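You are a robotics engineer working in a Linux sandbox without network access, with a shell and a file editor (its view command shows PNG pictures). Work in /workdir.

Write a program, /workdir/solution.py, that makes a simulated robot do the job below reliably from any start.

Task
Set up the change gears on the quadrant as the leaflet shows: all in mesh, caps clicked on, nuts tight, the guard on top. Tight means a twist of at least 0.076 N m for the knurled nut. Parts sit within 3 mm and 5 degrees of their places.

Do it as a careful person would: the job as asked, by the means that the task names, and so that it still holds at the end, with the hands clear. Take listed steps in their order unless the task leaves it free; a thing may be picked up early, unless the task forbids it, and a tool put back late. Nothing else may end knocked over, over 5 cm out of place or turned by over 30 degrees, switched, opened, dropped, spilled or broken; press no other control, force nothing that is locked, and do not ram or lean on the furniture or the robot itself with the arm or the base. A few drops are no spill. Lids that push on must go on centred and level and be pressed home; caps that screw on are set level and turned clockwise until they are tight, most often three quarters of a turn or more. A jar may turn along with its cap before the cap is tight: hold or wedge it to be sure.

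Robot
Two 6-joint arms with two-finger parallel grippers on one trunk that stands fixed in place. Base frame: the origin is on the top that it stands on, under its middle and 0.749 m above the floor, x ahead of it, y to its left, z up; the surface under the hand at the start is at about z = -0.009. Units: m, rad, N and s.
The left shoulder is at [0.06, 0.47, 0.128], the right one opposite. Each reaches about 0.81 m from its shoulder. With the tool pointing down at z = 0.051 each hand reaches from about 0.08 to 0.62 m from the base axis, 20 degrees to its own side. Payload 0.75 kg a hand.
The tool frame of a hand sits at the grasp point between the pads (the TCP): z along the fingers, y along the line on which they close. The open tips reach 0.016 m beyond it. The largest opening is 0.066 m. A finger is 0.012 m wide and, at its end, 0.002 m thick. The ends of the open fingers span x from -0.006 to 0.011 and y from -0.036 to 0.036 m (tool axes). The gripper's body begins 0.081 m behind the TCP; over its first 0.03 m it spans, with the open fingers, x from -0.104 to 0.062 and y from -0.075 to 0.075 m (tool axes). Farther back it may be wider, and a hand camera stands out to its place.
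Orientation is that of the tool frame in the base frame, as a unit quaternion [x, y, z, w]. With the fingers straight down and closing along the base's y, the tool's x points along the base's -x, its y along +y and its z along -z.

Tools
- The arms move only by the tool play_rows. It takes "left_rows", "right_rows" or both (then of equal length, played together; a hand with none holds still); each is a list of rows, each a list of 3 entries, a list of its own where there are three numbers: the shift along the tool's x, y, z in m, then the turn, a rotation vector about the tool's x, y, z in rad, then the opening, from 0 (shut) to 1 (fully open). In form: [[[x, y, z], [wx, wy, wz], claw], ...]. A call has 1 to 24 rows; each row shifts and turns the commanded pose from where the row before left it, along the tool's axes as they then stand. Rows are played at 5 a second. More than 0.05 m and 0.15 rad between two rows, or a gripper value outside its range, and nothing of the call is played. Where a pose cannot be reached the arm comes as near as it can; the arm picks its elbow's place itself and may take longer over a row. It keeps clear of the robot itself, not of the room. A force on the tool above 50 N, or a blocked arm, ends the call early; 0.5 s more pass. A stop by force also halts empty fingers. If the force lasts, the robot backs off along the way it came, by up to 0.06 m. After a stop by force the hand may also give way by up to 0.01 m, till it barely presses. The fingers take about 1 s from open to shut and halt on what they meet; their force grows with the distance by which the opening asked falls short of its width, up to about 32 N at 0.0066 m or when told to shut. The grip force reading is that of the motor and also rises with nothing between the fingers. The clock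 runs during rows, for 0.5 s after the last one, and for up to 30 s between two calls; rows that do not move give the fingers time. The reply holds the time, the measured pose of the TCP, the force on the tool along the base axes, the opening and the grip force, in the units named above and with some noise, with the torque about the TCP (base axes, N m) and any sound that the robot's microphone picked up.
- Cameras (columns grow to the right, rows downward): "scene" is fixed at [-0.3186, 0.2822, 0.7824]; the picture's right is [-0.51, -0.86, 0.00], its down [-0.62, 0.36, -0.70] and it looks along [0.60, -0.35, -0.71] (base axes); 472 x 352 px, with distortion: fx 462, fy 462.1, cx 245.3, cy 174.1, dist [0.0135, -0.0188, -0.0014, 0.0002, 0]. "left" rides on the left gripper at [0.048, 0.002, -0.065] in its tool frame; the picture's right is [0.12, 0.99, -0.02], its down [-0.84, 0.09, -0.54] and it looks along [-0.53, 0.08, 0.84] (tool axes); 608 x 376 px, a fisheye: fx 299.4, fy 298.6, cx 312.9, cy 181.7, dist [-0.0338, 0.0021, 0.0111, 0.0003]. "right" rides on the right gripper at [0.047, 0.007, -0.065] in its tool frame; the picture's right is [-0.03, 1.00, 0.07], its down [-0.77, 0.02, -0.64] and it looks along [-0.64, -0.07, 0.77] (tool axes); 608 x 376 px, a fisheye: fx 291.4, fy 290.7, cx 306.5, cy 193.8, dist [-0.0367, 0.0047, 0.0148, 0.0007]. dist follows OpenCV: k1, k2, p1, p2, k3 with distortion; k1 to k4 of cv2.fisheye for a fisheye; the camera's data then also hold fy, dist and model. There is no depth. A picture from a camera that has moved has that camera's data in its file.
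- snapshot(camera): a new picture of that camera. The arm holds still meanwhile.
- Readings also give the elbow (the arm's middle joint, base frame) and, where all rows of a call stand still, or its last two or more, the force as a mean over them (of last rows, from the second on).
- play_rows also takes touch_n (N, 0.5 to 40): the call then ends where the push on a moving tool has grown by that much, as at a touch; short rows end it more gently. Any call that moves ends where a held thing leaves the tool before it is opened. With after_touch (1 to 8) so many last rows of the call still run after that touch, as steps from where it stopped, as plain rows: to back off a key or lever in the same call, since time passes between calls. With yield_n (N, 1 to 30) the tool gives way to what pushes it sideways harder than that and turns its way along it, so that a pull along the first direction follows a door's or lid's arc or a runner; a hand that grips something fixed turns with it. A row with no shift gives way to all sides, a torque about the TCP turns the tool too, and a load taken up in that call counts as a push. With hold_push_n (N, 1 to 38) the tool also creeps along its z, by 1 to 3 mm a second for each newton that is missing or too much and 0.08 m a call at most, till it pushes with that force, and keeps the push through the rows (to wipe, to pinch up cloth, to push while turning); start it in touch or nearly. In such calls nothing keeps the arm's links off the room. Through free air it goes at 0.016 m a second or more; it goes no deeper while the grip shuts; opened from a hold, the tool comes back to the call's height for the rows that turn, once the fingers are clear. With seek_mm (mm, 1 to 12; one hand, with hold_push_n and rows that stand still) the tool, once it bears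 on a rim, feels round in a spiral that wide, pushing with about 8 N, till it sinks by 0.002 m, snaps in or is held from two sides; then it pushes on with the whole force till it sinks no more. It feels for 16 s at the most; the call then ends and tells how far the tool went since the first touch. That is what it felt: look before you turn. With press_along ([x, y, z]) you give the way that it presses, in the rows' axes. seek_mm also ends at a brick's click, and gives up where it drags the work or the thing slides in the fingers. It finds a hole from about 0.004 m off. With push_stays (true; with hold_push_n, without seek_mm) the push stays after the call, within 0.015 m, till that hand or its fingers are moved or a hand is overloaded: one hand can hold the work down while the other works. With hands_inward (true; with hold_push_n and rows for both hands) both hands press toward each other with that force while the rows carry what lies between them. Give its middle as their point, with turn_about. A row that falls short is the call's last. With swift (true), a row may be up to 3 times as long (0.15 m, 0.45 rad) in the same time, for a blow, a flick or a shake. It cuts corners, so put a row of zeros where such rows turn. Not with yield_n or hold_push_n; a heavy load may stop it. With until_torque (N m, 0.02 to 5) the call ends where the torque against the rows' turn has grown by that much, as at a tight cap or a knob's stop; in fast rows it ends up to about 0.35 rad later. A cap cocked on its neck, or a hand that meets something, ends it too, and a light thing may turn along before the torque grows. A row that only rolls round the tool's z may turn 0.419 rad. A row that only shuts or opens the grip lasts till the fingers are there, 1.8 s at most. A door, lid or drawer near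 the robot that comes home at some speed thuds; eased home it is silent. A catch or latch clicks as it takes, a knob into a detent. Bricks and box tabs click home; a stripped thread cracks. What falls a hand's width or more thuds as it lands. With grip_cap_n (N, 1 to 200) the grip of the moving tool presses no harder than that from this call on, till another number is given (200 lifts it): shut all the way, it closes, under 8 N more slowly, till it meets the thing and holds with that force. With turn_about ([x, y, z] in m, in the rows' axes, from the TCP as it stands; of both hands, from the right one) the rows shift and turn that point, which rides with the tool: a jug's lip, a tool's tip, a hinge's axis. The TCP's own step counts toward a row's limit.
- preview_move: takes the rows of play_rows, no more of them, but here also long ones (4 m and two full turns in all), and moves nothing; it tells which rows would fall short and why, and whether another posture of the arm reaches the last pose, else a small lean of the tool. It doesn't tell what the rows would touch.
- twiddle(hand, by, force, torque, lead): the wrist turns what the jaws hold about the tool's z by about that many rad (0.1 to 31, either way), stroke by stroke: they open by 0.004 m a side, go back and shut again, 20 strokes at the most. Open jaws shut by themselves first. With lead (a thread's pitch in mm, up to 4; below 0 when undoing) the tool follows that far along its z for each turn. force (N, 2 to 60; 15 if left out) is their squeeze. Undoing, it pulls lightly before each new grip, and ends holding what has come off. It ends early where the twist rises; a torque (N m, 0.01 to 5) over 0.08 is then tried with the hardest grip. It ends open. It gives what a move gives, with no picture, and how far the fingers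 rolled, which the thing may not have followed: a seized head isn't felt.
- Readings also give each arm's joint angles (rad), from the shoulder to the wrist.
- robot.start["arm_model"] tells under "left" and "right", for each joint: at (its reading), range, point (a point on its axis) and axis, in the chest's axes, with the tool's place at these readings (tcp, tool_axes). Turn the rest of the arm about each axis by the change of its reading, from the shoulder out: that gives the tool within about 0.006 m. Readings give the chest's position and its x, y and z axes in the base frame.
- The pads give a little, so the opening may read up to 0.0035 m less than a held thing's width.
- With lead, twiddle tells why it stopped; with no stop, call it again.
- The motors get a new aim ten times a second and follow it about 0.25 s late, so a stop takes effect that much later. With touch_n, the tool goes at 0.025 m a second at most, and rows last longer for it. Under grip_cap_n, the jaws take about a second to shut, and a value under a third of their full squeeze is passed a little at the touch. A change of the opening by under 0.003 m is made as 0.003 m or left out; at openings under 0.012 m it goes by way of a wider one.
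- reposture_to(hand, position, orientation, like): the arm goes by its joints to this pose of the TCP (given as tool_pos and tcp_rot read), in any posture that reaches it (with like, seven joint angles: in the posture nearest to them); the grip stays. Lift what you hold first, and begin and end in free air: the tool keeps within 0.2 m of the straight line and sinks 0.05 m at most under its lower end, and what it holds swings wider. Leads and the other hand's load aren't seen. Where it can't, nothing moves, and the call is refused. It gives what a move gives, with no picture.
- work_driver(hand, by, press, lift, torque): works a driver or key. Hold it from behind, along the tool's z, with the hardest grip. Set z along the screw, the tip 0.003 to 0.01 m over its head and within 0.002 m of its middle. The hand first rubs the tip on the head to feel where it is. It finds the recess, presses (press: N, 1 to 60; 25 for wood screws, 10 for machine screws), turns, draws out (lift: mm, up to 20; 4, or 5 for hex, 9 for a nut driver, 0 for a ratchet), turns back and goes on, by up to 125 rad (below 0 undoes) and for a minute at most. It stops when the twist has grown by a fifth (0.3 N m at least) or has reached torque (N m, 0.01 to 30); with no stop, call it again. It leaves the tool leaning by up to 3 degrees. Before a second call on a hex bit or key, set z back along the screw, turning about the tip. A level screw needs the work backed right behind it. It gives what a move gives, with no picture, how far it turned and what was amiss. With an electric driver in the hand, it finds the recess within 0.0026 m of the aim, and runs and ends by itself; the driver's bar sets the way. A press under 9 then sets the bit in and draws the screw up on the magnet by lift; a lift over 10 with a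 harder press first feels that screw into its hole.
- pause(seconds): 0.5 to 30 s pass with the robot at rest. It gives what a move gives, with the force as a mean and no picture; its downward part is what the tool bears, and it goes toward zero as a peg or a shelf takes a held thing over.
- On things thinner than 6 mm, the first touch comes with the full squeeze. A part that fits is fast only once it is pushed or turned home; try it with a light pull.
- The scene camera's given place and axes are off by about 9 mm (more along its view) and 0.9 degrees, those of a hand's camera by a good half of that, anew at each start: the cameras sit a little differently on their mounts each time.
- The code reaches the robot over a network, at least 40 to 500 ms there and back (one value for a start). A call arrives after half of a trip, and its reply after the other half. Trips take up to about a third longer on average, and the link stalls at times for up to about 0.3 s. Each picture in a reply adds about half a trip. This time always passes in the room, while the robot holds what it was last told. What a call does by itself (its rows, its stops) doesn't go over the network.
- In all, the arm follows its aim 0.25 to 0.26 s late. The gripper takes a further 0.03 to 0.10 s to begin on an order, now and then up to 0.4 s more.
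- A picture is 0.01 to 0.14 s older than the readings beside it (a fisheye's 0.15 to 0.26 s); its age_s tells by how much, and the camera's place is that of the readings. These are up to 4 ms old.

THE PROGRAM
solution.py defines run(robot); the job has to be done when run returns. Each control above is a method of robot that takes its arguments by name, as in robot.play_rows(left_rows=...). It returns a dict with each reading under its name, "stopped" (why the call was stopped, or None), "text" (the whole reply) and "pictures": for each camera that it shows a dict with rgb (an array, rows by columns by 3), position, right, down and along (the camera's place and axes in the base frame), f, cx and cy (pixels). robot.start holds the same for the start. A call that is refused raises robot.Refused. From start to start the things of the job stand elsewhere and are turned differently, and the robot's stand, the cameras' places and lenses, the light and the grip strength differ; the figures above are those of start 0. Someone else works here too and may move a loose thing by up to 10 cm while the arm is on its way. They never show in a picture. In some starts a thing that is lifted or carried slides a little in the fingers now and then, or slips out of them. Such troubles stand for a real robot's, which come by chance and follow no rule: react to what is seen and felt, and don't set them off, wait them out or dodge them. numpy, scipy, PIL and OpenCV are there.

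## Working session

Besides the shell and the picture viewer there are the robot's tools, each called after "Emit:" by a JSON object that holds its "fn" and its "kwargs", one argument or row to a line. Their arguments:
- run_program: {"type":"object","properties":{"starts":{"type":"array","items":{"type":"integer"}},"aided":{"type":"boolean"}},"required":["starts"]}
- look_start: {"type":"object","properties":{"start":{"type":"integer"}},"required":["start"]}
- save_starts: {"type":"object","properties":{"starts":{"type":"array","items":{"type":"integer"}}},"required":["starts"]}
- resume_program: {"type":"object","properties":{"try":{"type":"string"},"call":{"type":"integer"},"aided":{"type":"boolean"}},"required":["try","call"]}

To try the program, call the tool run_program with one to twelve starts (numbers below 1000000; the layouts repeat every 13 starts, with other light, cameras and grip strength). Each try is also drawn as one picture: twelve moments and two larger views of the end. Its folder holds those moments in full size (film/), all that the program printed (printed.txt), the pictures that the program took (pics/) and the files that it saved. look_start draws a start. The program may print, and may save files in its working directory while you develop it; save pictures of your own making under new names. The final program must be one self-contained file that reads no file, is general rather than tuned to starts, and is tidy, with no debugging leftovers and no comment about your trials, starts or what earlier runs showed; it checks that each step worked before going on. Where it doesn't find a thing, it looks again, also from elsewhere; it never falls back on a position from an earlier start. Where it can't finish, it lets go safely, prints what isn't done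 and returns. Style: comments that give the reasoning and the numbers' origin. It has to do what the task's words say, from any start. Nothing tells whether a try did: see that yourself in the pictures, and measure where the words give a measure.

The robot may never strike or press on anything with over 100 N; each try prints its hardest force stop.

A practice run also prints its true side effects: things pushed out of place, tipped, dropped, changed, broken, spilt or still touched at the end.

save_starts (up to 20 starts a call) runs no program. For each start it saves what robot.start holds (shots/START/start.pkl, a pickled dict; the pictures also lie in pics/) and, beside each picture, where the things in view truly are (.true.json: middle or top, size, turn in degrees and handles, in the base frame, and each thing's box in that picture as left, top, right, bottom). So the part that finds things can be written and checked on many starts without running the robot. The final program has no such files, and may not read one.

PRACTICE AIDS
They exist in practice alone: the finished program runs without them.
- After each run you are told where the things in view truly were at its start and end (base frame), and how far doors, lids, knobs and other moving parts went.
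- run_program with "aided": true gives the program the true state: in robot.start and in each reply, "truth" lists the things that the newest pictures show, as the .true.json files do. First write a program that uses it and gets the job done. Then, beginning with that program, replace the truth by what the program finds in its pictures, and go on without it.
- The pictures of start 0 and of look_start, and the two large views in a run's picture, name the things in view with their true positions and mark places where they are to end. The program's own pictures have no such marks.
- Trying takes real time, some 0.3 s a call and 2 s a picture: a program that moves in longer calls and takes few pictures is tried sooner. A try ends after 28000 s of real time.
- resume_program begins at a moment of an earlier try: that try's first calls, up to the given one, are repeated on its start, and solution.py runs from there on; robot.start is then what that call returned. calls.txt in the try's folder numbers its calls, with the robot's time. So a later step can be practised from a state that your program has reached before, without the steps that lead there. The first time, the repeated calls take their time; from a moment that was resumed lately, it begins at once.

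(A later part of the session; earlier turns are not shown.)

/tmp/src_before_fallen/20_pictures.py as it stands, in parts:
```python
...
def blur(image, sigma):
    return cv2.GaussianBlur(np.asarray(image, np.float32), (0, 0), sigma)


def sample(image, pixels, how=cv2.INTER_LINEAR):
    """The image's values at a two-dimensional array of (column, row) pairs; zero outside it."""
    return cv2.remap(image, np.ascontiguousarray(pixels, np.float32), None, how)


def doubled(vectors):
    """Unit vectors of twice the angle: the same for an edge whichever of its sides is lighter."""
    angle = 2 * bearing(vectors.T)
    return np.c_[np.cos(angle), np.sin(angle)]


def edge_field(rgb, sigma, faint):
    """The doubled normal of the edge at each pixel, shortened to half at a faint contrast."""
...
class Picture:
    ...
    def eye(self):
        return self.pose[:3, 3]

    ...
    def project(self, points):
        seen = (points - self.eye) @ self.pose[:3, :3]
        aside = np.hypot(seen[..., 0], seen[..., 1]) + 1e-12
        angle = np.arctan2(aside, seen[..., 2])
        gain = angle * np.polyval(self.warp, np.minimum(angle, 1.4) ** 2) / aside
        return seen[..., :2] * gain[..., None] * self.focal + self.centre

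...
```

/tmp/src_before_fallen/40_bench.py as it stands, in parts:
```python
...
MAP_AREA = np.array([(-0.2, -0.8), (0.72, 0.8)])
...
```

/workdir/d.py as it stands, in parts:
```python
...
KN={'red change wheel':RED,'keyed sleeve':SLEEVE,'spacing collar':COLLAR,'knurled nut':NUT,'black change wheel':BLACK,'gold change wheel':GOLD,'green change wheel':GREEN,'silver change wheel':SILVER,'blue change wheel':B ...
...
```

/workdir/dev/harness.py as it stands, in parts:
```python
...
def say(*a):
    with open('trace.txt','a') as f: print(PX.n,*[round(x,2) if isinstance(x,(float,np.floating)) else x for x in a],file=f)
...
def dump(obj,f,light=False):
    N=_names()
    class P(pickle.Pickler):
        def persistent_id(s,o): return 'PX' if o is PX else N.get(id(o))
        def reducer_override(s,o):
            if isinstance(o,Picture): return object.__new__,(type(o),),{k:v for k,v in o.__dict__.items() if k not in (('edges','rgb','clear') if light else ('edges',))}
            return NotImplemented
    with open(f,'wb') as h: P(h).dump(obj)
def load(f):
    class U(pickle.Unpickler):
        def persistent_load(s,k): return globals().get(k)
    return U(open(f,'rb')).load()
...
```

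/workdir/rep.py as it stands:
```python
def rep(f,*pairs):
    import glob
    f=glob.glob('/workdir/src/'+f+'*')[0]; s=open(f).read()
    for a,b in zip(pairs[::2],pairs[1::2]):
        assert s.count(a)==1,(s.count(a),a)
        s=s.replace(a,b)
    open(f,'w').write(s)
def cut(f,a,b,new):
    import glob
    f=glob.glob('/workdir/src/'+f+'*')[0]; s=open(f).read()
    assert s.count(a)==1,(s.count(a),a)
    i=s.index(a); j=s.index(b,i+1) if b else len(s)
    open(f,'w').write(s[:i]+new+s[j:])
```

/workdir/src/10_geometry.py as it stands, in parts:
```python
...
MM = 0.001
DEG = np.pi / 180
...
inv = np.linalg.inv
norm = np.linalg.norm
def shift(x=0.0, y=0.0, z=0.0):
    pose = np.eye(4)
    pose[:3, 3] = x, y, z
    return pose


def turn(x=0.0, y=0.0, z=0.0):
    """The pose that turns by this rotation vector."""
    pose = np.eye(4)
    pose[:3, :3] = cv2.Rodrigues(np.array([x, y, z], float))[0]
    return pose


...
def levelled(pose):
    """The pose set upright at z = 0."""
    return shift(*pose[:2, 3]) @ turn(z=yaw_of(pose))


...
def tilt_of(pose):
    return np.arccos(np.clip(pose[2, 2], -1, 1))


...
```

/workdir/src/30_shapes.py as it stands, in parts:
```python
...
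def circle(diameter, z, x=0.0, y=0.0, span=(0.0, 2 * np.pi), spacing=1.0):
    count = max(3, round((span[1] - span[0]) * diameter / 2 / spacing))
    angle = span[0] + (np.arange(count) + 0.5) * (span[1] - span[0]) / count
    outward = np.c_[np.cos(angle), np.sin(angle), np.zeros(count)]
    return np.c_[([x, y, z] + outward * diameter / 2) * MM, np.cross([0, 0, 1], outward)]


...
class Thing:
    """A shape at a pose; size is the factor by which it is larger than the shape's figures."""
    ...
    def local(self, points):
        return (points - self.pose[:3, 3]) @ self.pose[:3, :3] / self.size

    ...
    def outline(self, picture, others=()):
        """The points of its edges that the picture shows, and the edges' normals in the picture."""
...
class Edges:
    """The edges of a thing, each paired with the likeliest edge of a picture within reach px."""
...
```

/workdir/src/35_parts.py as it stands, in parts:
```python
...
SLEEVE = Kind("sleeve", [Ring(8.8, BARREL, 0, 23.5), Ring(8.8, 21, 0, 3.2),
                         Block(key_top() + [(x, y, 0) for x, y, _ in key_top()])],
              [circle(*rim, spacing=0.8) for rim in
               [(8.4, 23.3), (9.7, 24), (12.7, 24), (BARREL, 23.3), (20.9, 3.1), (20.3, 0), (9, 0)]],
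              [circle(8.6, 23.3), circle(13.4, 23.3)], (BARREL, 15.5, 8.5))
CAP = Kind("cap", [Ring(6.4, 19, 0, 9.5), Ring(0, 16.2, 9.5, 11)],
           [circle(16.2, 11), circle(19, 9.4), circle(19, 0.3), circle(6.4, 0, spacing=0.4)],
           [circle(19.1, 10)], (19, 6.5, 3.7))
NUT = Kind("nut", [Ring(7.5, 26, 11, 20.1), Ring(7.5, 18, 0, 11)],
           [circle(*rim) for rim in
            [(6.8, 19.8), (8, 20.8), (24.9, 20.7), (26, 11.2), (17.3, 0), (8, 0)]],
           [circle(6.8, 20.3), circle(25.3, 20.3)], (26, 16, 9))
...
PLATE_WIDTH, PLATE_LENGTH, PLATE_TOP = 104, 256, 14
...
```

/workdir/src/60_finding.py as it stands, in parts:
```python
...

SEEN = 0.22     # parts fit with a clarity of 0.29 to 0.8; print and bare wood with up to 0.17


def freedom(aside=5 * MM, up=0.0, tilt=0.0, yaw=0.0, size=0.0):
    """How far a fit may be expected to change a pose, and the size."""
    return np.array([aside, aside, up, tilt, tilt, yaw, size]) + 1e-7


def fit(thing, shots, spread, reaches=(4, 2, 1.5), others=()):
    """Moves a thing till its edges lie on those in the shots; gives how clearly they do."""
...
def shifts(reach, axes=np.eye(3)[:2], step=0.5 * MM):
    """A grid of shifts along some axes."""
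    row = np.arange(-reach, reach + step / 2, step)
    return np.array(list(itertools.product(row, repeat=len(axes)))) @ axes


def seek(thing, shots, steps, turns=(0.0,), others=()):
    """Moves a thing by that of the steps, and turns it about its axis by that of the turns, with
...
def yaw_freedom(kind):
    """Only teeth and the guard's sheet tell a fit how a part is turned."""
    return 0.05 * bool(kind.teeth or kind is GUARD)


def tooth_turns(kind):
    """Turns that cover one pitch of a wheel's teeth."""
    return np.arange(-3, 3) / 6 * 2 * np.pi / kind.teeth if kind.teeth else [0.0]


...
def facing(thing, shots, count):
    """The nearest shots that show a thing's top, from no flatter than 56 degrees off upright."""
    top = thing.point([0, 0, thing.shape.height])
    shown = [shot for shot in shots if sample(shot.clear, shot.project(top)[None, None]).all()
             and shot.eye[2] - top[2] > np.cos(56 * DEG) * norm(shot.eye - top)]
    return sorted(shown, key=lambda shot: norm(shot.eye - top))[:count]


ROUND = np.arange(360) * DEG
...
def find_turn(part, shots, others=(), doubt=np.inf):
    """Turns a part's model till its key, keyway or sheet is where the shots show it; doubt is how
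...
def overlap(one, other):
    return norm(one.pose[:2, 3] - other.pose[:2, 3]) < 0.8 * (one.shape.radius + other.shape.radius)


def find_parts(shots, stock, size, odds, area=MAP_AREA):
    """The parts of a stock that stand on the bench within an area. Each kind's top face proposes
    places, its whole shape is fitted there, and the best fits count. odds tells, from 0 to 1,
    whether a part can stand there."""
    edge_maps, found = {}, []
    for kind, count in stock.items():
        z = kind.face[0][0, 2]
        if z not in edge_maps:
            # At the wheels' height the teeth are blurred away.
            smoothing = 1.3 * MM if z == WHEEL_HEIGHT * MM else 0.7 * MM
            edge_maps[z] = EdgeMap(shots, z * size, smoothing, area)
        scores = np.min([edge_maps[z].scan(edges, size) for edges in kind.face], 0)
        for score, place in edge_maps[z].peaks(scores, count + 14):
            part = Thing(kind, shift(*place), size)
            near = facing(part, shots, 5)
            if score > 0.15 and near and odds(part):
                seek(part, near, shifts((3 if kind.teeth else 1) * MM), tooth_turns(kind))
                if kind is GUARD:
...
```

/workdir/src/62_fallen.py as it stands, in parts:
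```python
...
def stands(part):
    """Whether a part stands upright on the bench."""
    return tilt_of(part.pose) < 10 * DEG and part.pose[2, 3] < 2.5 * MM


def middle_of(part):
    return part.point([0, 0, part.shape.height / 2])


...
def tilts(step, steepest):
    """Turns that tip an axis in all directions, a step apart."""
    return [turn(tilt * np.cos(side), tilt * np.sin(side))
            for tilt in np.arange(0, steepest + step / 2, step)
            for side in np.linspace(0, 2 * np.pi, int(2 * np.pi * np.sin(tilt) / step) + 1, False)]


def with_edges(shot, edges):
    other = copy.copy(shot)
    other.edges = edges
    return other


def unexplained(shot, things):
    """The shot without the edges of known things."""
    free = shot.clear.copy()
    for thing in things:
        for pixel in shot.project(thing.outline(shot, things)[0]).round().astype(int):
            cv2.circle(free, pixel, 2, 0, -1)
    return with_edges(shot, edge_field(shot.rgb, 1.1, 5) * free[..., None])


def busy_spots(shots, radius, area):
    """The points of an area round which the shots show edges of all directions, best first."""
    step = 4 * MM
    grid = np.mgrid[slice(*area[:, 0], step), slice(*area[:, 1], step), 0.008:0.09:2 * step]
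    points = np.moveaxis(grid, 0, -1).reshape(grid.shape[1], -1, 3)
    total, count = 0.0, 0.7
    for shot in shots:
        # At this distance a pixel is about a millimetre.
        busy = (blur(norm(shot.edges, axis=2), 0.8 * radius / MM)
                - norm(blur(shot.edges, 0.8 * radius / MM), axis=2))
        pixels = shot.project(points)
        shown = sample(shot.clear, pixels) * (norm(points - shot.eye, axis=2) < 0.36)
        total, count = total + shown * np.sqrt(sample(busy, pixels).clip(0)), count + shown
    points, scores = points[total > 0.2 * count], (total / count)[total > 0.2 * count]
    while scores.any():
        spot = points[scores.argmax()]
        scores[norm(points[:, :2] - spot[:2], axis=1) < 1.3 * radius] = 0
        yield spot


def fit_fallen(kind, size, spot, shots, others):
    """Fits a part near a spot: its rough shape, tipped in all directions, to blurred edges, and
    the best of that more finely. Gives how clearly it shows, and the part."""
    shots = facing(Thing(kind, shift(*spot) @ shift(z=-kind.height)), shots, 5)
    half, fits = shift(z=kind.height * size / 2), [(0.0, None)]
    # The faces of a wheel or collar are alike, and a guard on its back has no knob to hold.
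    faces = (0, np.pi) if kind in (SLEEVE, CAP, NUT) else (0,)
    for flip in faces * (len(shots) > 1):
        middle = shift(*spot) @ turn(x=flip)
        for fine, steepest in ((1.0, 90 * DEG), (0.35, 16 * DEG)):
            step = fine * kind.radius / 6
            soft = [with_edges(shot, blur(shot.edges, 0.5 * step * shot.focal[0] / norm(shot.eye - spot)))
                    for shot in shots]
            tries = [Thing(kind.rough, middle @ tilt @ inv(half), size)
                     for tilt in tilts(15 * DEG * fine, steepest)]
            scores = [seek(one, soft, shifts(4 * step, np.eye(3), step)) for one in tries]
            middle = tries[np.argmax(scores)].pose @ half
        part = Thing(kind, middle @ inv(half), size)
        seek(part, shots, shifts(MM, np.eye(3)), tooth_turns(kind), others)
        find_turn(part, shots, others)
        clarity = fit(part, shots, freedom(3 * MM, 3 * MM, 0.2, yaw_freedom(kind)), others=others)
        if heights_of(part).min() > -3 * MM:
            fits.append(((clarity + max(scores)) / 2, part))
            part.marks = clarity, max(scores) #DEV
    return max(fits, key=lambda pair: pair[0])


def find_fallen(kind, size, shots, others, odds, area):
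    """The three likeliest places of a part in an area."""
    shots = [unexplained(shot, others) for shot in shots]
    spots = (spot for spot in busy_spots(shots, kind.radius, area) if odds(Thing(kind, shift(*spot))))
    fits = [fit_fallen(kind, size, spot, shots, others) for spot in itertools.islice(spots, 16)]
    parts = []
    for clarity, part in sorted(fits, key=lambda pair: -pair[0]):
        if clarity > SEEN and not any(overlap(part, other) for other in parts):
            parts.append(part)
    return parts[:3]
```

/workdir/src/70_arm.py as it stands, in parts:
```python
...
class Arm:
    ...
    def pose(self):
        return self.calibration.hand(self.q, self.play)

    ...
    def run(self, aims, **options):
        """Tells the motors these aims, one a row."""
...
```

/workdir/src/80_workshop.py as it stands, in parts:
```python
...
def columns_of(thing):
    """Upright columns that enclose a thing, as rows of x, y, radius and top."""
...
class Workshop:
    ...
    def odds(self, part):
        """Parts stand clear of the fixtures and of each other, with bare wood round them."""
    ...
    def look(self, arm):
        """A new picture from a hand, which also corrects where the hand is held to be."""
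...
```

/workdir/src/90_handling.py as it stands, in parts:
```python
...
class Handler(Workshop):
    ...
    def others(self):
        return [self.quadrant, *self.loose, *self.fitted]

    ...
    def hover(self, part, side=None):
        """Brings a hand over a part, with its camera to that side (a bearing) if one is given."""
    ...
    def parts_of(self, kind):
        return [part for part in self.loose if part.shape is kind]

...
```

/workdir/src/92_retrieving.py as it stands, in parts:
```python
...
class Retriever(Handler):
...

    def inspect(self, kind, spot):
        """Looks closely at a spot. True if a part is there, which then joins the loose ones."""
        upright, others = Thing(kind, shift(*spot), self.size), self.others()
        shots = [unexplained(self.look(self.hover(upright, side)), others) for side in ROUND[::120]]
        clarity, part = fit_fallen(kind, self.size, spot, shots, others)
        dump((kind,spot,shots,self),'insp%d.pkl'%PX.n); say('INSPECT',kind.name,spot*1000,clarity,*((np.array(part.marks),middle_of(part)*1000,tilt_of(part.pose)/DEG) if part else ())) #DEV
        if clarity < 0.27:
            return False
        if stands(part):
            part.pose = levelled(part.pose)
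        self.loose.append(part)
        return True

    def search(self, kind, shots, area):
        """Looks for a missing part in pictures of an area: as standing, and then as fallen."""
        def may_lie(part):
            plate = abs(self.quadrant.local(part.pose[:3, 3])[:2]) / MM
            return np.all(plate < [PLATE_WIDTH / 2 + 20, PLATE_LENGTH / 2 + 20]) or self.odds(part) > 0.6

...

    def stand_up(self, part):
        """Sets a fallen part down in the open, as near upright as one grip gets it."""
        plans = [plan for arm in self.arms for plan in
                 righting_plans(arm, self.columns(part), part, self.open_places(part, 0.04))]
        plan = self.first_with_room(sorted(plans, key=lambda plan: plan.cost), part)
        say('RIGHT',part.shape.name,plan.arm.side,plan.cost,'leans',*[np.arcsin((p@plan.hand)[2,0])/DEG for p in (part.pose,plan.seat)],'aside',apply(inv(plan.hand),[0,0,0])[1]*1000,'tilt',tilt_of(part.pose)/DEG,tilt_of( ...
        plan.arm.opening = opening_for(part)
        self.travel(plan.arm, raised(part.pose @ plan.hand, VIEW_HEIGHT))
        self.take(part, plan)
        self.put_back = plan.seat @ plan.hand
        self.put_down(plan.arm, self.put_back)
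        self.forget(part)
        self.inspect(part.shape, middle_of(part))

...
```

View /workdir/v/a.png

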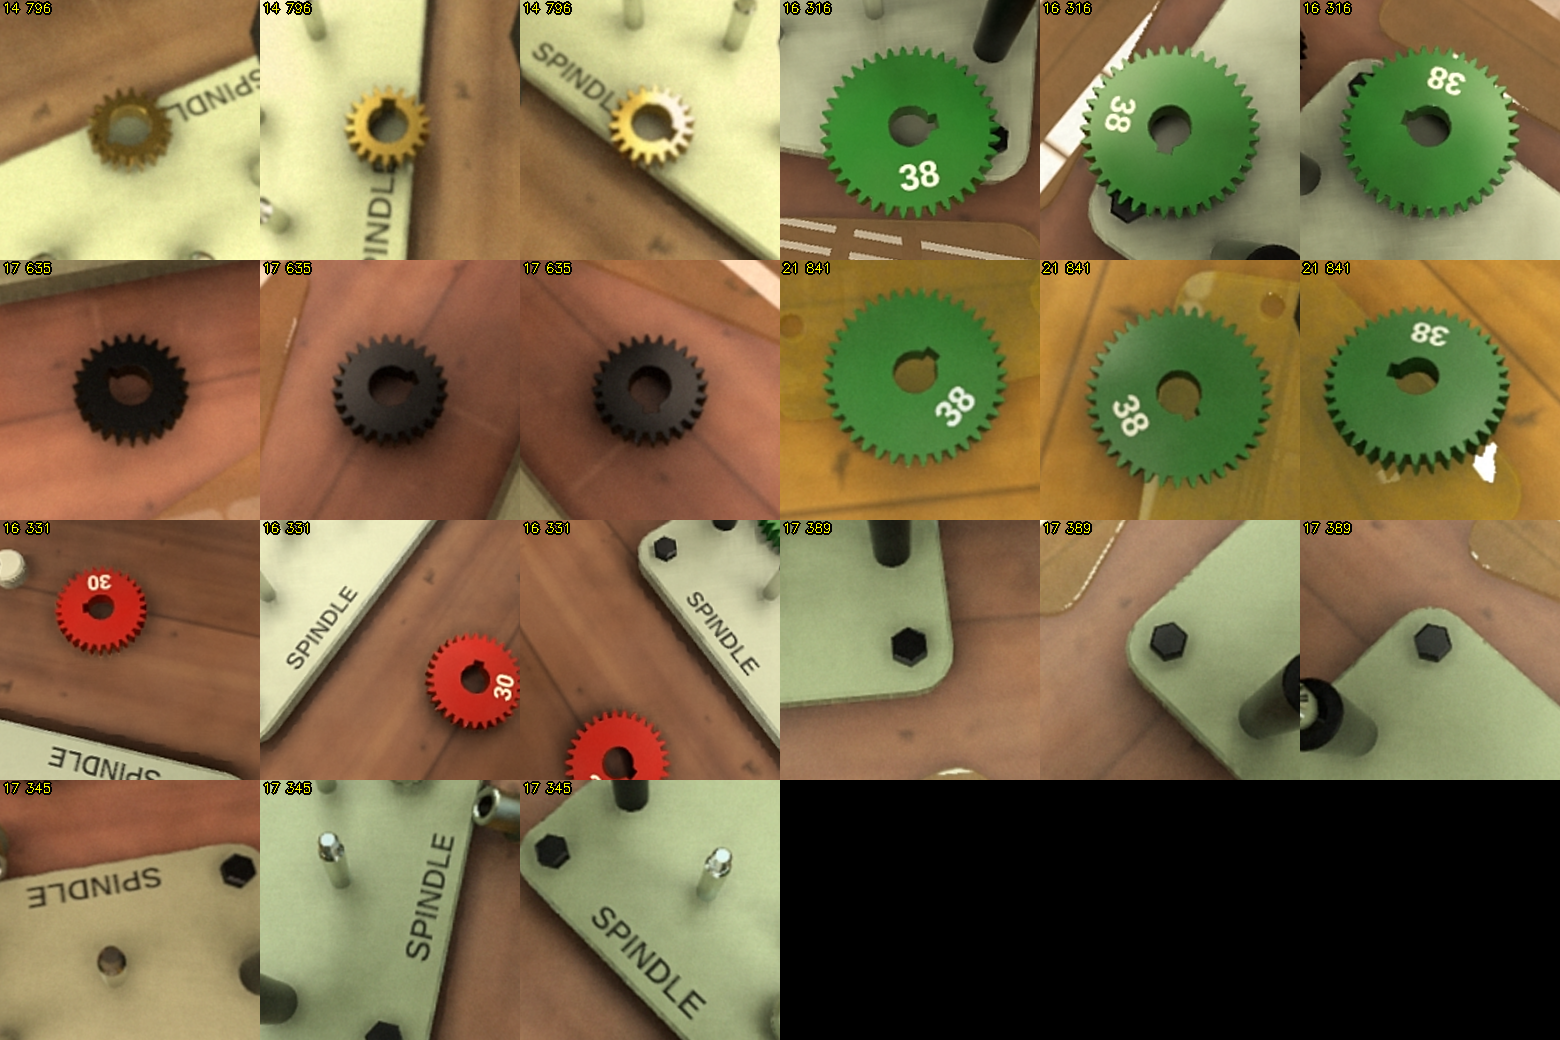

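```bash
cd /workdir && cat > /tmp/e.py <<'E'
from rep import *
cut('62','def with_edges','def busy_spots','''def unexplained(shot, things):
    """A copy of the shot whose mask also leaves out the edges of known things."""
    shot = copy.copy(shot)
    shot.unexplained = shot.clear.copy()
    for thing in things:
        for pixel in shot.project(thing.outline(shot, things)[0]).round().astype(int):
            cv2.circle(shot.unexplained, pixel, 2, 0, -1)
    return shot


def softened(shot, before, after=0.1):
    """A copy of a shot with the unexplained edges alone, blurred before and after finding them."""
    shot = copy.copy(shot)
    shot.edges = blur(edge_field(shot.rgb, before, 5.5 / before) * shot.unexplained[..., None], after)
    return shot


''')
cut('62','def fit_fallen',None,'''def fit_fallen(kind, size, spot, shots, others):
    """Fits a part near a spot: its rough shape, tipped in all directions, to blurred edges, and
    the best of that more finely. Gives how clearly it shows, and the part, for either face up."""
    shots = facing(Thing(kind, shift(*spot) @ shift(z=-kind.height)), shots, 5)
    scales = [shot.focal[0] / norm(shot.eye - spot) for shot in shots]
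    half, smoothing = shift(z=kind.height * size / 2), TOOTH_BLUR * bool(kind.teeth)
    # The faces of a wheel or collar are alike, and a guard on its back has no knob to hold.
    faces = (0, np.pi) if kind in (SLEEVE, CAP, NUT) else (0,)
    for flip in faces * (len(shots) > 1):
        middle = shift(*spot) @ turn(x=flip)
        for fine, steepest in ((1.0, 90 * DEG), (0.35, 16 * DEG)):
            step = fine * kind.radius / 6
            soft = [softened(shot, max(1.1, smoothing * scale), 0.5 * step * scale)
                    for shot, scale in zip(shots, scales)]
            tries = [Thing(kind.rough, middle @ tilt @ inv(half), size)
                     for tilt in tilts(15 * DEG * fine, steepest)]
            scores = [seek(one, soft, shifts(4 * step, np.eye(3), step)) for one in tries]
            middle = tries[np.argmax(scores)].pose @ half
        part = Thing(kind, middle @ inv(half), size)
        seek(part, shots, shifts(1.5 * MM, np.eye(3)), tooth_turns(kind), others)
        find_turn(part, shots, others)
        clarity = fit(part, shots, freedom(3 * MM, 3 * MM, 0.2, yaw_freedom(kind)), others=others)
        part.marks = clarity, max(scores) #DEV
        yield (clarity + max(scores)) / 2, part


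def find_fallen(kind, size, shots, others, may_lie, area):
    """The middles of the three likeliest parts in an area. may_lie tells where one can be."""
    shots = [unexplained(shot, others) for shot in shots]
    spots = filter(may_lie, busy_spots([softened(shot, 1.1) for shot in shots], kind.radius, area))
    fits = [found for spot in itertools.islice(spots, 16)
            for found in fit_fallen(kind, size, spot, shots, others)]
    parts = []
    for clarity, part in sorted(fits, key=lambda pair: -pair[0]):
        if (clarity > SEEN and may_lie(middle_of(part))
                and not any(overlap(part, other) for other in parts)):
            parts.append(part)
    return parts[:3]
''')
rep('60','''            # At the wheels' height the teeth are blurred away.
            smoothing = 1.3 * MM if''','''            smoothing = TOOTH_BLUR if''',
'''with up to 0.17
''','''with up to 0.17
TOOTH_BLUR = 1.3 * MM   # makes a plain rim of teeth that are 4.7 mm apart
''')
rep('92','''    def inspect(self, kind, spot):''','''    def may_lie(self, kind, middle):
        """Whether a part's middle can be there: over the plate or bare wood, and not in mid-air."""
        beyond = max(abs(self.quadrant.local(middle)[:2]) / MM - [PLATE_WIDTH / 2, PLATE_LENGTH / 2])
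        reach = np.hypot(kind.radius, kind.height / 2) + 2 * MM
        columns = np.vstack([columns_of(thing) for thing in self.others()])
        under = norm(columns[:, :2] - middle[:2], axis=1) < columns[:, 2] + reach
        low, high = (2 + PLATE_TOP * (beyond < -3)) * MM, columns[under, 3].max(initial=0) + reach
        return low < middle[2] < high and (beyond < 20 or self.odds(Thing(kind, shift(*middle))) > 0.6)

    def inspect(self, kind, spot):''')
E
PYTHONPATH=. python /tmp/e.py; cat > dev/insp.py <<'E'
exec(open('d.py').read())
import re
for f in sorted(glob.glob(sys.argv[1]),key=lambda f:[int(x) for x in re.findall(r'\d+',f)]):
    kind,spot,shots,w=load(f)
    if len(sys.argv)>2 and not re.search(sys.argv[2],kind.name): continue
    O=w.others(); shots=[unexplained(x,O) for x in shots]; t=time.time()
    T=[u for x in shots for u in x.truth or [] if KN.get(u['name']) is kind and norm(np.array(u['centre'][:2])-spot[:2])<.018]
    F=list(fit_fallen(kind,w.size,spot,shots,O))
    if not F: print(f[5:],kind.name,'none',bool(T)); continue
    c,p=max(F,key=lambda a:a[0]); m=middle_of(p)
    print(f[14:-4],kind.name[:6],'%.2f'%c,np.array(p.marks),(m*1000).round(),'%.0f'%(tilt_of(p.pose)/DEG),int(w.may_lie(kind,spot)),int(w.may_lie(kind,m)),'TRUE %d'%T[0]['tilt'] if T else '-','%.0fs'%(time.time()-t))
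E
(python dev/insp.py 'runs/031_start1[46]/insp*.pkl' wheel > /tmp/o1 &  python dev/insp.py 'runs/031_start?[71]/insp*.pkl' wheel >/tmp/o2; wait; cat /tmp/o1 /tmp/o2)
```

```text
14/insp796 gold w 0.52 [0.49 0.55] [198. -56.  18.] 4 1 1 TRUE 180 1s
14/insp822 gold w 0.18 [0.11 0.25] [217. -12.  23.] 91 1 1 - 1s
14/insp841 gold w 0.29 [0.12 0.46] [ 309. -167.   11.] 23 0 0 - 1s
14/insp999 gold w 0.44 [0.42 0.47] [287. 468.  -0.] 91 1 0 - 1s
14/insp1013 gold w 0.57 [0.58 0.56] [296. 438.  -3.] 98 1 0 - 1s
14/insp1033 gold w 0.53 [0.5  0.55] [198. -56.  18.] 4 1 1 TRUE 180 1s
14/insp1054 gold w 0.32 [0.32 0.31] [479.  49.  75.] 61 0 0 - 1s
14/insp1103 gold w 0.20 [0.11 0.28] [376.  50.  13.] 73 1 1 - 1s
14/insp1119 gold w 0.27 [0.2  0.33] [471.  45.  89.] 72 0 0 - 1s
14/insp1141 gold w 0.42 [0.39 0.46] [480.  14.  74.] 62 0 0 - 1s
14/insp1199 gold w 0.46 [0.34 0.57] [501.  -3.  71.] 92 0 0 - 1s
16/insp316 green  0.60 [0.66 0.54] [299. 106.  19.] 0 1 1 TRUE 0 1s
16/insp331 green  0.54 [0.63 0.45] [197.  59.  37.] 72 0 1 - 1s
16/insp379 green  0.59 [0.66 0.53] [299. 106.  19.] 0 1 1 TRUE 0 1s
16/insp534 green  0.36 [0.35 0.38] [541. 421. -14.] 75 1 0 - 1s
16/insp550 green  0.51 [0.62 0.4 ] [626. 533.  -8.] 81 1 0 - 1s
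16/insp567 green  0.32 [0.31 0.33] [528.  95.  57.] 72 0 0 - 1s
16/insp605 green  0.46 [0.53 0.39] [558.  91.  12.] 67 0 0 - 1s
16/insp621 green  0.25 [0.33 0.16] [400. 190.  84.] 74 0 0 - 1s
16/insp778 green  0.30 [0.22 0.39] [544. 417. -14.] 72 1 0 - 1s
16/insp792 green  0.31 [0.25 0.37] [546. 456.  22.] 99 1 1 - 1s
16/insp810 green  0.59 [0.65 0.53] [299. 106.  19.] 0 1 1 TRUE 0 1s
16/insp829 green  0.34 [0.23 0.46] [551.  93.  41.] 100 0 0 - 1s
17/insp635 black  0.42 [0.26 0.57] [357. -64.   4.] 7 1 1 TRUE 180 2s
17/insp661 black  0.36 [0.31 0.42] [197. -31.   8.] 78 1 1 - 2s
17/insp677 black  0.40 [0.23 0.56] [357. -64.   4.] 8 1 1 TRUE 180 2s
17/insp702 black  0.46 [0.48 0.44] [196.  38.  13.] 86 1 0 - 3s
17/insp861 black  0.37 [0.18 0.56] [357. -64.   5.] 15 1 1 TRUE 180 2s
17/insp880 black  0.37 [0.36 0.38] [369. 441.  13.] 72 1 1 - 2s
17/insp897 black  0.44 [0.39 0.49] [511.  47.  80.] 83 0 0 - 2s
17/insp938 black  0.51 [0.45 0.56] [357. -64.   5.] 1 1 1 TRUE 180 2s
17/insp964 black  0.34 [0.31 0.37] [484. -16.  68.] 57 0 0 - 2s
17/insp985 black  0.44 [0.43 0.46] [526. 117.  38.] 92 0 0 - 2s
17/insp1020 black  0.47 [0.45 0.49] [518. 138.  78.] 95 0 0 - 2s
21/insp841 green  0.58 [0.63 0.54] [410. -40.  10.] 0 1 1 TRUE 0 1s
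21/insp857 green  0.57 [0.6  0.54] [410. -40.  10.] 0 1 1 TRUE 0 1s
21/insp1016 green  0.58 [0.63 0.54] [410. -40.  10.] 0 1 1 TRUE 0 1s
21/insp1035 green  0.32 [0.26 0.38] [604. 495.  -8.] 92 1 0 - 1s
21/insp1053 green  0.59 [0.62 0.56] [410. -40.  10.] 0 1 1 TRUE 0 1s
21/insp1079 green  0.32 [0.26 0.38] [538.  16.  49.] 57 0 0 - 1s
21/insp1124 green  0.58 [0.62 0.54] [410. -40.  10.] 0 1 1 TRUE 0 1s
21/insp1166 green  0.62 [0.71 0.52] [ 100. -229.    5.] 0 1 1 TRUE 0 1s
21/insp1209 green  0.62 [0.71 0.52] [ 100. -229.    5.] 0 1 1 TRUE 0 1s
21/insp1224 green  0.62 [0.71 0.52] [ 100. -229.    5.] 0 1 1 TRUE 0 1s
21/insp1239 green  0.28 [0.29 0.28] [  23. -229.  109.] 59 0 0 - 1s
21/insp1277 green  0.66 [0.7  0.62] [ -5. -39.  38.] 88 0 0 - 1s
21/insp1438 green  0.62 [0.72 0.52] [ 100. -229.    5.] 0 1 1 TRUE 0 1s
21/insp1457 green  0.23 [0.08 0.39] [594. 503. -18.] 79 1 0 - 1s
21/insp1477 green  0.62 [0.71 0.52] [ 100. -229.    5.] 0 1 1 TRUE 0 1s
21/insp1497 green  0.21 [0.09 0.34] [550. -13.  48.] 59 0 0 - 1s
21/insp1516 green  0.29 [0.2  0.39] [ 543. -199.   58.] 66 0 0 - 1s
21/insp1549 green  0.55 [0.63 0.46] [ 394. -398.   24.] 75 0 1 - 1s
21/insp1563 green  0.36 [0.34 0.38] [ 518. -188.  100.] 68 0 0 - 1s
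```

```bash
cd /workdir && cat > /tmp/e.py <<'E'
from rep import *
rep('62','''    for flip in faces * (len(shots) > 1):''','''    for flip, tipped in itertools.product(faces * (len(shots) > 1), (False, True)):''',
'tilts(15 * DEG * fine, steepest)','tilts(15 * DEG * fine, steepest * tipped)',
'''        part.marks = clarity, max(scores) #DEV
        yield (clarity + max(scores)) / 2, part
''','''        part.marks = clarity, max(scores), roundness(part,shots,others) #DEV
        yield (roundness(part, shots, others) + max(scores)) / 2, part
''',
'''def fit_fallen(''','''def roundness(part, shots, others):
    """Like a fit's clarity, but edges count only as far as others run across them: any straight
    line looks like a wheel that is seen edge on."""
    total, count = 0.0, 10
    for shot in shots:
        edges = Edges(shot, part, [shot.hand, *others], 1.5)
        agreement = edges.agreement()
        total += agreement.sum() - norm(agreement @ doubled(edges.normals))
        count += len(agreement)
    return total / count


def fit_fallen(''')
E
PYTHONPATH=. python /tmp/e.py; (python dev/insp.py 'runs/031_start1[46]/insp*.pkl' > /tmp/o1 &  python dev/insp.py 'runs/031_start?[71]/insp*.pkl'  >/tmp/o2; wait; cat /tmp/o1 /tmp/o2 | grep -v 'collar 0.[67]' | grep -E ' 1 (TRUE|-)|TRUE' | sort -k2,2 -k3,4 | cut -c1-100)
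```

```text
17/insp880 black  0.20 [0.36 0.38 0.01] [369. 441.  13.] 72 1 1 - 5s
17/insp661 black  0.21 [ 0.31  0.42 -0.  ] [197. -31.   8.] 78 1 1 - 4s
17/insp635 black  0.49 [0.43 0.56 0.42] [357. -64.   5.] 0 1 1 TRUE 180 4s
17/insp861 black  0.49 [0.43 0.55 0.43] [357. -65.   5.] 0 1 1 TRUE 180 4s
17/insp677 black  0.49 [0.44 0.55 0.43] [357. -64.   5.] 0 1 1 TRUE 180 4s
17/insp938 black  0.50 [0.45 0.56 0.44] [357. -65.   5.] 0 1 1 TRUE 180 4s
17/insp345 cap 0.08 [0.09 0.15 0.02] [209.  52.  23.] 90 1 1 - 2s
17/insp550 cap 0.38 [0.31 0.51 0.25] [ 299. -346.   10.] 92 1 1 TRUE 90 2s
16/insp903 cap 0.44 [0.46 0.6  0.27] [183.  37.  10.] 91 1 1 TRUE 90 2s
14/insp368 cap 0.44 [0.54 0.52 0.35] [386. 247.   9.] 91 1 1 TRUE 90 2s
21/insp438 cap 0.48 [0.51 0.61 0.36] [304. 249.  10.] 90 1 1 TRUE 90 2s
17/insp458 cap 0.57 [0.56 0.61 0.53] [229. -13.  19.] 179 1 1 TRUE 180 2s
14/insp415 cap 0.68 [0.69 0.73 0.62] [382. 251.   5.] 0 1 1 TRUE 0 2s
21/insp482 cap 0.70 [0.65 0.81 0.6 ] [299. 249.   6.] 0 1 1 TRUE 0 2s
14/insp320 cap 0.74 [0.75 0.76 0.72] [166. -73.   5.] 179 1 1 TRUE 180 2s
16/insp954 cap 0.74 [0.76 0.78 0.71] [338. 288.   6.] 0 1 1 TRUE 0 2s
21/insp396 cap 0.75 [0.8  0.73 0.77] [375.  40.  10.] 180 1 1 TRUE 180 2s
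17/insp506 cap 0.76 [0.81 0.76 0.76] [ 295. -351.    5.] 179 1 1 TRUE 180 2s
16/insp206 collar 0.59 [0.6  0.69 0.5 ] [257.   4.  18.] 1 1 1 TRUE 0 2s
14/insp822 gold w 0.13 [0.11 0.25 0.01] [217. -12.  23.] 91 1 1 - 2s
14/insp1103 gold w 0.15 [0.11 0.28 0.01] [376.  50.  13.] 73 1 1 - 2s
14/insp1033 gold w 0.52 [0.53 0.54 0.51] [198. -56.  18.] 1 1 1 TRUE 180 2s
14/insp796 gold w 0.52 [0.52 0.54 0.5 ] [198. -56.  18.] 1 1 1 TRUE 180 2s
16/insp792 green  0.19 [0.25 0.37 0.01] [546. 456.  22.] 99 1 1 - 1s
16/insp331 green  0.22 [ 0.63  0.45 -0.  ] [197.  59.  37.] 72 0 1 - 2s
21/insp1549 green  0.23 [ 0.63  0.46 -0.  ] [ 394. -398.   24.] 75 0 1 - 2s
21/insp857 green  0.56 [0.6  0.54 0.57] [410. -40.  10.] 0 1 1 TRUE 0 2s
21/insp1124 green  0.56 [0.62 0.54 0.59] [410. -40.  10.] 0 1 1 TRUE 0 2s
21/insp1016 green  0.56 [0.63 0.54 0.59] [410. -40.  10.] 0 1 1 TRUE 0 2s
21/insp841 green  0.56 [0.63 0.54 0.58] [410. -40.  10.] 0 1 1 TRUE 0 2s
21/insp1053 green  0.57 [0.62 0.56 0.58] [410. -40.  10.] 0 1 1 TRUE 0 2s
16/insp810 green  0.57 [0.65 0.53 0.61] [299. 106.  19.] 0 1 1 TRUE 0 2s
16/insp379 green  0.57 [0.66 0.53 0.62] [299. 106.  19.] 0 1 1 TRUE 0 2s
16/insp316 green  0.58 [0.66 0.54 0.62] [299. 106.  19.] 0 1 1 TRUE 0 2s
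21/insp1166 green  0.59 [0.71 0.52 0.67] [ 100. -229.    5.] 0 1 1 TRUE 0 2s
21/insp1209 green  0.59 [0.71 0.52 0.67] [ 100. -229.    5.] 0 1 1 TRUE 0 2s
21/insp1224 green  0.59 [0.71 0.52 0.67] [ 100. -229.    5.] 0 1 1 TRUE 0 2s
21/insp1477 green  0.59 [0.71 0.52 0.67] [ 100. -229.    5.] 0 1 1 TRUE 0 2s
21/insp1438 green  0.60 [0.72 0.52 0.67] [ 100. -229.    5.] 0 1 1 TRUE 0 2s
21/insp732 nut 0.26 [0.39 0.31 0.2 ] [ 91. 203.  11.] 68 1 1 TRUE 68 2s
16/insp1156 nut 0.26 [0.4  0.37 0.15] [258.  21.  27.] 90 1 1 TRUE 90 2s
16/insp1023 nut 0.27 [0.44 0.38 0.16] [262.  23.  27.] 90 1 1 TRUE 90 2s
16/insp1090 nut 0.28 [0.44 0.38 0.17] [260.  22.  27.] 90 1 1 TRUE 90 3s
14/insp680 nut 0.30 [0.29 0.37 0.22] [ 212. -261.   10.] 67 1 1 TRUE 68 3s
21/insp688 nut 0.41 [0.41 0.43 0.38] [183. 109.  -0.] 1 1 0 TRUE 180 3s
21/insp777 nut 0.41 [0.5  0.35 0.47] [101. 210.  11.] 1 1 1 TRUE 0 2s
14/insp635 nut 0.42 [0.41 0.47 0.36] [ 218. -269.   -0.] 4 1 0 TRUE 180 3s
14/insp585 nut 0.47 [0.43 0.56 0.38] [280. -76.  13.] 2 1 0 TRUE 180 3s
14/insp726 nut 0.53 [0.56 0.51 0.55] [ 218. -269.   10.] 0 1 1 TRUE 0 3s
21/insp564 nut 0.61 [0.61 0.64 0.58] [268.  51.  55.] 2 1 1 TRUE 0 2s
21/insp632 nut 0.61 [0.62 0.63 0.6 ] [268.  51.  55.] 1 1 1 TRUE 0 2s
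21/insp253 sleeve 0.36 [0.41 0.48 0.24] [292.  36.  23.] 101 1 1 TRUE 100 5s
16/insp1246 sleeve 0.42 [0.48 0.4  0.44] [197.  21.  12.] 0 1 1 TRUE 0 5s
14/insp484 sleeve 0.44 [0.45 0.52 0.37] [ 267. -114.   48.] 22 1 1 TRUE 22 5s
14/insp525 sleeve 0.44 [0.48 0.45 0.43] [  99. -229.   12.] 1 1 1 TRUE 0 6s
21/insp300 sleeve 0.45 [0.49 0.45 0.45] [210. 166.  12.] 1 1 1 TRUE 0 5s
```

```bash
cd /workdir && cat > /tmp/e.py <<'E'
from rep import *
rep('62','''        yield (roundness(part, shots, others) + max(scores)) / 2, part
''','''        if roundness(part, shots, others) > 0.06:
            yield (clarity + max(scores)) / 2, part
''')
cut('92','    def inspect(','    def stand_up(','''    def inspect(self, kind, spot):
        """Looks closely at a spot. True if a part is there, which then joins the loose ones."""
        upright, others = Thing(kind, shift(*spot), self.size), self.others()
        shots = [unexplained(self.look(self.hover(upright, side)), others) for side in ROUND[::120]]
        fits = [(clarity, part) for clarity, part in fit_fallen(kind, self.size, spot, shots, others)
                if clarity > 0.3 and self.may_lie(kind, middle_of(part))]
        dump((kind,spot,shots,self),'insp%d.pkl'%PX.n); say('INSPECT',kind.name,spot*1000,*[(round(float(c),2),(middle_of(p)*1000).round(),round(tilt_of(p.pose)/DEG)) for c,p in sorted(fits,key=lambda a:-a[0])[:1]]) #DEV
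        if fits:
            _, part = max(fits, key=lambda pair: pair[0])
            if stands(part):
                part.pose = levelled(part.pose)
            self.loose.append(part)
        return bool(fits)

    def search(self, kind, shots, area):
        """Looks for a missing part in pictures of an area: as standing, and then as fallen."""
        def candidates():
            yield from find_parts(shots, {kind: 2}, self.size, self.odds, area)
            yield from find_fallen(kind, self.size, shots, self.others(),
                                   functools.partial(self.may_lie, kind), area)

        dump((kind,area,shots,self),'search%d.pkl'%PX.n); say('SEARCH',kind.name,len(shots)) #DEV
        for part in candidates():
            if self.inspect(kind, middle_of(part)):
                break

''')
rep('62','The middles of the three likeliest parts in an area. may_lie tells where one can be.','The three likeliest poses of a part in an area. may_lie tells where its middle can be.')
E
PYTHONPATH=. python /tmp/e.py; cat > dev/srch.py <<'E'
exec(open('d.py').read())
import re
F=sorted(glob.glob(sys.argv[1]),key=lambda f:[int(x) for x in re.findall(r'\d+',f)])
for f in F[int(sys.argv[2])::2]:
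    kind,area,shots,w=load(f); w.__class__=Fitter
    if np.ndim(area)==1: area=np.clip(area[:2]+[[-.17],[.17]],*MAP_AREA)
    if len(shots)>10 and len(sys.argv)<4: continue
    t=time.time()
    T={tuple(np.round(u['centre'][:2],2)):u for x in shots for u in x.truth or [] if KN.get(u['name']) is kind and not any(norm(np.array(u['centre'][:2])-p.pose[:2,3])<.012 for p in w.parts_of(kind))}
    T=[u for u in T.values() if np.all((area[0]<u['centre'][:2])&(u['centre'][:2]<area[1]))]
    P=find_fallen(kind,w.size,shots,w.others(),functools.partial(w.may_lie,kind),area)
    print(f[5:-4],kind.name[:6],[u['tilt'] for u in T[:1]],*['%s%s t%.0f'%('*' if any(norm(np.array(u['centre'][:2])-middle_of(p)[:2])<.012 for u in T) else '',np.array(p.marks),tilt_of(p.pose)/DEG) for p in P],'%.0fs'%(time.time()-t),flush=True)
E
(for k in 0 1; do (python dev/srch.py 'runs/031_*/search*.pkl' $k; python dev/srch.py 'runs/0[23][90]_*/drop*.pkl' $k) > /tmp/o$k 2>&1 & done; wait; cat /tmp/o0 /tmp/o1 | cut -c1-150)
```

```text
Still running in the background as job /tmp/bash_jobs.1000/ec8554026a19 (pid 7910).
```

```bash
sleep 120; cat /tmp/o0 /tmp/o1 | cut -c1-150
```

```text
031_start14/search183 collar [180] 31s
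031_start14/search467 sleeve [22] *[0.34 0.51 0.29] t16 107s
031_start14/search779 gold w [180] *[0.5  0.42 0.41] t1 [0.23 0.29 0.11] t89 [0.27 0.23 0.13] t90 29s
031_start14/search1084 gold w [] 10s
031_start16/search186 collar [0] *[0.76 0.72 0.7 ] t2 28s
031_start16/search362 green  [0] *[0.76 0.44 0.66] t0 [0.42 0.26 0.12] t59 [0.31 0.25 0.11] t66 21s
031_start16/search587 green  [] 0s
031_start16/search884 cap [90] *[0.47 0.58 0.38] t91 *[0.24 0.44 0.17] t65 [0.18 0.27 0.06] t144 44s
031_start16/search1075 nut [90] *[0.47 0.41 0.34] t89 54s
031_start16/search1226 sleeve [0] *[0.56 0.46 0.48] t1 [0.34 0.36 0.17] t105 118s
031_start17/search324 cap [180] *[0.66 0.55 0.59] t179 [0.18 0.31 0.13] t135 53s
031_start17/search614 black  [180] *[0.72 0.69 0.62] t1 [0.41 0.19 0.12] t63 [0.33 0.16 0.13] t71 93s
031_start17/search923 black  [180] *[0.59 0.58 0.55] t1 41s
031_start21/search239 sleeve [100] 79s
031_start21/search545 nut [0] *[0.49 0.44 0.45] t1 53s
031_start14/search304 cap [180] *[0.68 0.72 0.63] t178 [0.14 0.32 0.1 ] t140 48s
031_start14/search568 nut [180] 46s
031_start14/search1176 gold w [] 15s
031_start16/search299 green  [0] *[0.79 0.53 0.69] t0 25s
031_start16/search1008 nut [90] *[0.45 0.43 0.3 ] t88 48s
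031_start16/search1142 nut [90] *[0.46 0.4  0.31] t87 55s
031_start17/search196 nut [] 56s
031_start17/search438 cap [180] [0.25 0.31 0.07] t34 36s
031_start17/search1003 black  [] 3s
031_start21/search354 cap [180] *[0.7  0.56 0.64] t180 32s
031_start21/search613 nut [0] *[0.51 0.48 0.45] t1 52s
031_start21/search826 green  [0] *[0.78 0.56 0.69] t0 [0.38 0.18 0.13] t75 [0.4  0.16 0.07] t88 29s
031_start21/search1109 green  [0] *[0.74 0.54 0.68] t0 4s
031_start21/search1623 collar [0] *[0.68 0.65 0.61] t0 27s
029_start41/drop1 collar [90] *[0.57 0.45 0.44] t90 [0.34 0.21 0.17] t1 [0.27 0.26 0.19] t56 23s
029_start41/drop3 nut [68] [0.33 0.35 0.12] t84 *[0.29 0.28 0.25] t45 [0.23 0.3  0.17] t179 43s
029_start41/drop5 silver [] [0.75 0.6  0.67] t1 [0.37 0.51 0.3 ] t13 [0.34 0.28 0.07] t59 30s
029_start41/drop7 guard [] [0.2  0.46 0.12] t23 [0.26 0.36 0.2 ] t70 [0.15 0.42 0.12] t50 104s
030_start40/drop1 sleeve [0] *[0.34 0.36 0.27] t99 *[0.29 0.29 0.19] t103 *[0.19 0.32 0.12] t75 86s
```

```bash
cd /workdir && kill -- -$(cat /tmp/bash_jobs.1000/ec8554026a19/pid); cat > /tmp/e.py <<'E'
from rep import *
cut('62','def busy_spots','def roundness','''def busy_spots(shots, radius, area, height_range):
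    """The points of an area round which the shots show edges of all directions, best first."""
    step = 4 * MM
    grid = np.mgrid[slice(*area[:, 0], step), slice(*area[:, 1], step), 0.01:0.09:2 * step]
    points = np.moveaxis(grid, 0, -1).reshape(grid.shape[1], -1, 3)
    total, count = 0.0, 0.7
    for shot in shots:
        # At this distance a pixel is about a millimetre.
        edges, sigma = softened(shot, 1.1).edges, 0.8 * radius / MM
        busy = blur(norm(edges, axis=2), sigma) - norm(blur(edges, sigma), axis=2)
        pixels = shot.project(points)
        shown = sample(shot.clear, pixels) * (norm(points - shot.eye, axis=2) < 0.36)
        total, count = total + shown * np.sqrt(sample(busy, pixels).clip(0)), count + shown
    points, scores = points[total > 0.2 * count], (total / count)[total > 0.2 * count]
    while scores.any():
        spot = points[scores.argmax()]
        low, high = height_range(spot)
        near = norm(points[:, :2] - spot[:2], axis=1)
        if low < spot[2] < high:
            scores[near < 1.3 * radius] = 0
            yield spot
        else:
            scores[(near < 3 * step) & ((points[:, 2] <= low) | (points[:, 2] >= high))] = 0


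''')
cut('62','def fit_fallen',None,'''def fit_fallen(kind, size, spot, shots, others, height_range):
    """Fits a part near a spot: its rough shape to blurred edges, first coarsely and then finely,
    and at last its true shape. Yields how clearly it shows, and the part, for each way it may lie:
    on either face, and flat or tipped in any direction."""
    shots = facing(Thing(kind, shift(*spot) @ shift(z=-kind.height)), shots, 5)
    half, smoothing = shift(z=kind.height * size / 2), TOOTH_BLUR * bool(kind.teeth)
    passes = []
    for step, steepest in ((kind.radius / 6, 90 * DEG), (kind.radius / 17, 16 * DEG)):
        scales = [shot.focal[0] / norm(shot.eye - spot) for shot in shots]
        soft = [softened(shot, max(1.1, smoothing * scale), 0.5 * step * scale)
                for shot, scale in zip(shots, scales)]
        passes.append((soft, shifts(4 * step, np.eye(3), step), tilts(1.57 * step / kind.radius, steepest)))
    # The faces of a wheel or collar are alike, and a guard on its back has no knob to hold.
    faces = (0, np.pi) if kind in (SLEEVE, CAP, NUT) else (0,)
    for flip, count in itertools.product(faces * (len(shots) > 1), (1, None)):
        middle = shift(*spot) @ turn(x=flip)
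        for soft, steps, turns in passes:
            tries = [Thing(kind.rough, middle @ tilt @ inv(half), size) for tilt in turns[:count]]
            scores = [seek(one, soft, steps) for one in tries]
            middle = tries[np.argmax(scores)].pose @ half
        part = Thing(kind, middle @ inv(half), size)
        seek(part, shots, shifts(1.5 * MM, np.eye(3)), tooth_turns(kind), others)
        find_turn(part, shots, others)
        clarity = fit(part, shots, freedom(3 * MM, 3 * MM, 0.2, yaw_freedom(kind)), others=others)
        part.marks = clarity, max(scores), roundness(part,shots,others) #DEV
        low, high = height_range(middle_of(part))
        if low < middle_of(part)[2] < high and roundness(part, shots, others) > 0.06:
            yield (clarity + max(scores)) / 2, part


def find_fallen(kind, size, shots, others, height_range, area):
    """The three likeliest poses of a part in an area."""
    shots = [unexplained(shot, others) for shot in shots]
    fits = [found for spot in itertools.islice(busy_spots(shots, kind.radius, area, height_range), 16)
            for found in fit_fallen(kind, size, spot, shots, others, height_range)]
    parts = []
    for clarity, part in sorted(fits, key=lambda pair: -pair[0]):
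        if clarity > SEEN and not any(overlap(part, other) for other in parts):
            parts.append(part)
    return parts[:3]
''')
cut('92','    def may_lie(','    def inspect(','''    def height_range(self, kind, spot):
        """How low and how high a part's middle can be at a spot: it isn't inside the plate or in
        mid-air, and off the plate it has bare wood round it."""
        beyond = max(abs(self.quadrant.local(spot)[:2]) / MM - [PLATE_WIDTH / 2, PLATE_LENGTH / 2])
        if beyond > 20 and self.odds(Thing(kind, shift(*spot))) < 0.6:
            return 0, 0
        reach = np.hypot(kind.radius, kind.height / 2) + 2 * MM
        columns = np.vstack([columns_of(thing) for thing in self.others()])
        under = norm(columns[:, :2] - spot[:2], axis=1) < columns[:, 2] + reach
        return (2 + PLATE_TOP * (beyond < -3)) * MM, columns[under, 3].max(initial=0) + reach

''')
rep('92','''        fits = [(clarity, part) for clarity, part in fit_fallen(kind, self.size, spot, shots, others)
                if clarity > 0.3 and self.may_lie(kind, middle_of(part))]
''','''        heights = functools.partial(self.height_range, kind)
        fits = [found for found in fit_fallen(kind, self.size, spot, shots, others, heights)
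                if found[0] > 0.3]
''','self.may_lie, kind), area','self.height_range, kind), area')
E
PYTHONPATH=. python /tmp/e.py; sed -i 's/w.may_lie/w.height_range/' dev/srch.py; cat > /tmp/a.py <<'E'
exec(open('d.py').read())
import cProfile,pstats
kind,area,shots,w=load('runs/031_start21/search239.pkl')
cProfile.run("P=find_fallen(kind,w.size,shots,w.others(),functools.partial(w.height_range,kind),area)",'/tmp/prof')
pstats.Stats('/tmp/prof').sort_stats('cumtime').print_stats(18)
print([(p.marks,middle_of(p)) for p in P])
E
python /tmp/a.py | cut -c1-140
```

```text
Mon Jan  4 22:35:19 2027    /tmp/prof

         13501842 function calls (13501786 primitive calls) in 108.123 seconds

   Ordered by: cumulative time
   List reduced from 265 to 18 due to restriction <18>

   ncalls  tottime  percall  cumtime  percall filename:lineno(function)
        1    0.000    0.000  108.123  108.123 {built-in method builtins.exec}
        1    0.001    0.001  108.123  108.123 <string>:1(<module>)
        1    0.002    0.002  108.121  108.121 /workdir/src/62_fallen.py:111(find_fallen)
       24    0.038    0.002  107.600    4.483 /workdir/src/62_fallen.py:81(fit_fallen)
    74694    0.398    0.000   59.379    0.001 /workdir/src/30_shapes.py:93(hides)
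     4256   11.804    0.003   51.676    0.012 /workdir/src/60_finding.py:42(seek)
   100414   13.703    0.000   46.833    0.000 /workdir/src/30_shapes.py:55(hides)
       56    0.003    0.000   45.553    0.813 /workdir/src/60_finding.py:176(find_turn)
       56    0.002    0.000   45.531    0.813 /workdir/src/60_finding.py:161(key_signs)
       56    0.442    0.008   45.485    0.812 /workdir/src/60_finding.py:125(contrast_round)
   812989   31.387    0.000   31.387    0.000 {method 'reduce' of 'numpy.ufunc' objects}
    21392    1.265    0.000   25.327    0.001 /workdir/src/30_shapes.py:97(outline)
   221910    0.111    0.000   11.126    0.000 {method 'max' of 'numpy.ndarray' objects}
   116786    3.748    0.000    9.932    0.000 /workdir/src/30_shapes.py:37(hides)
    20064    9.930    0.000    9.930    0.000 {built-in method numpy._core._multiarray_umath.c_einsum}


[((np.float64(0.40697381945147243), np.float64(0.4437103132248974), np.float64(0.30919158923265233)), array([0.29, 0.04, 0.02])), ((np.float
```

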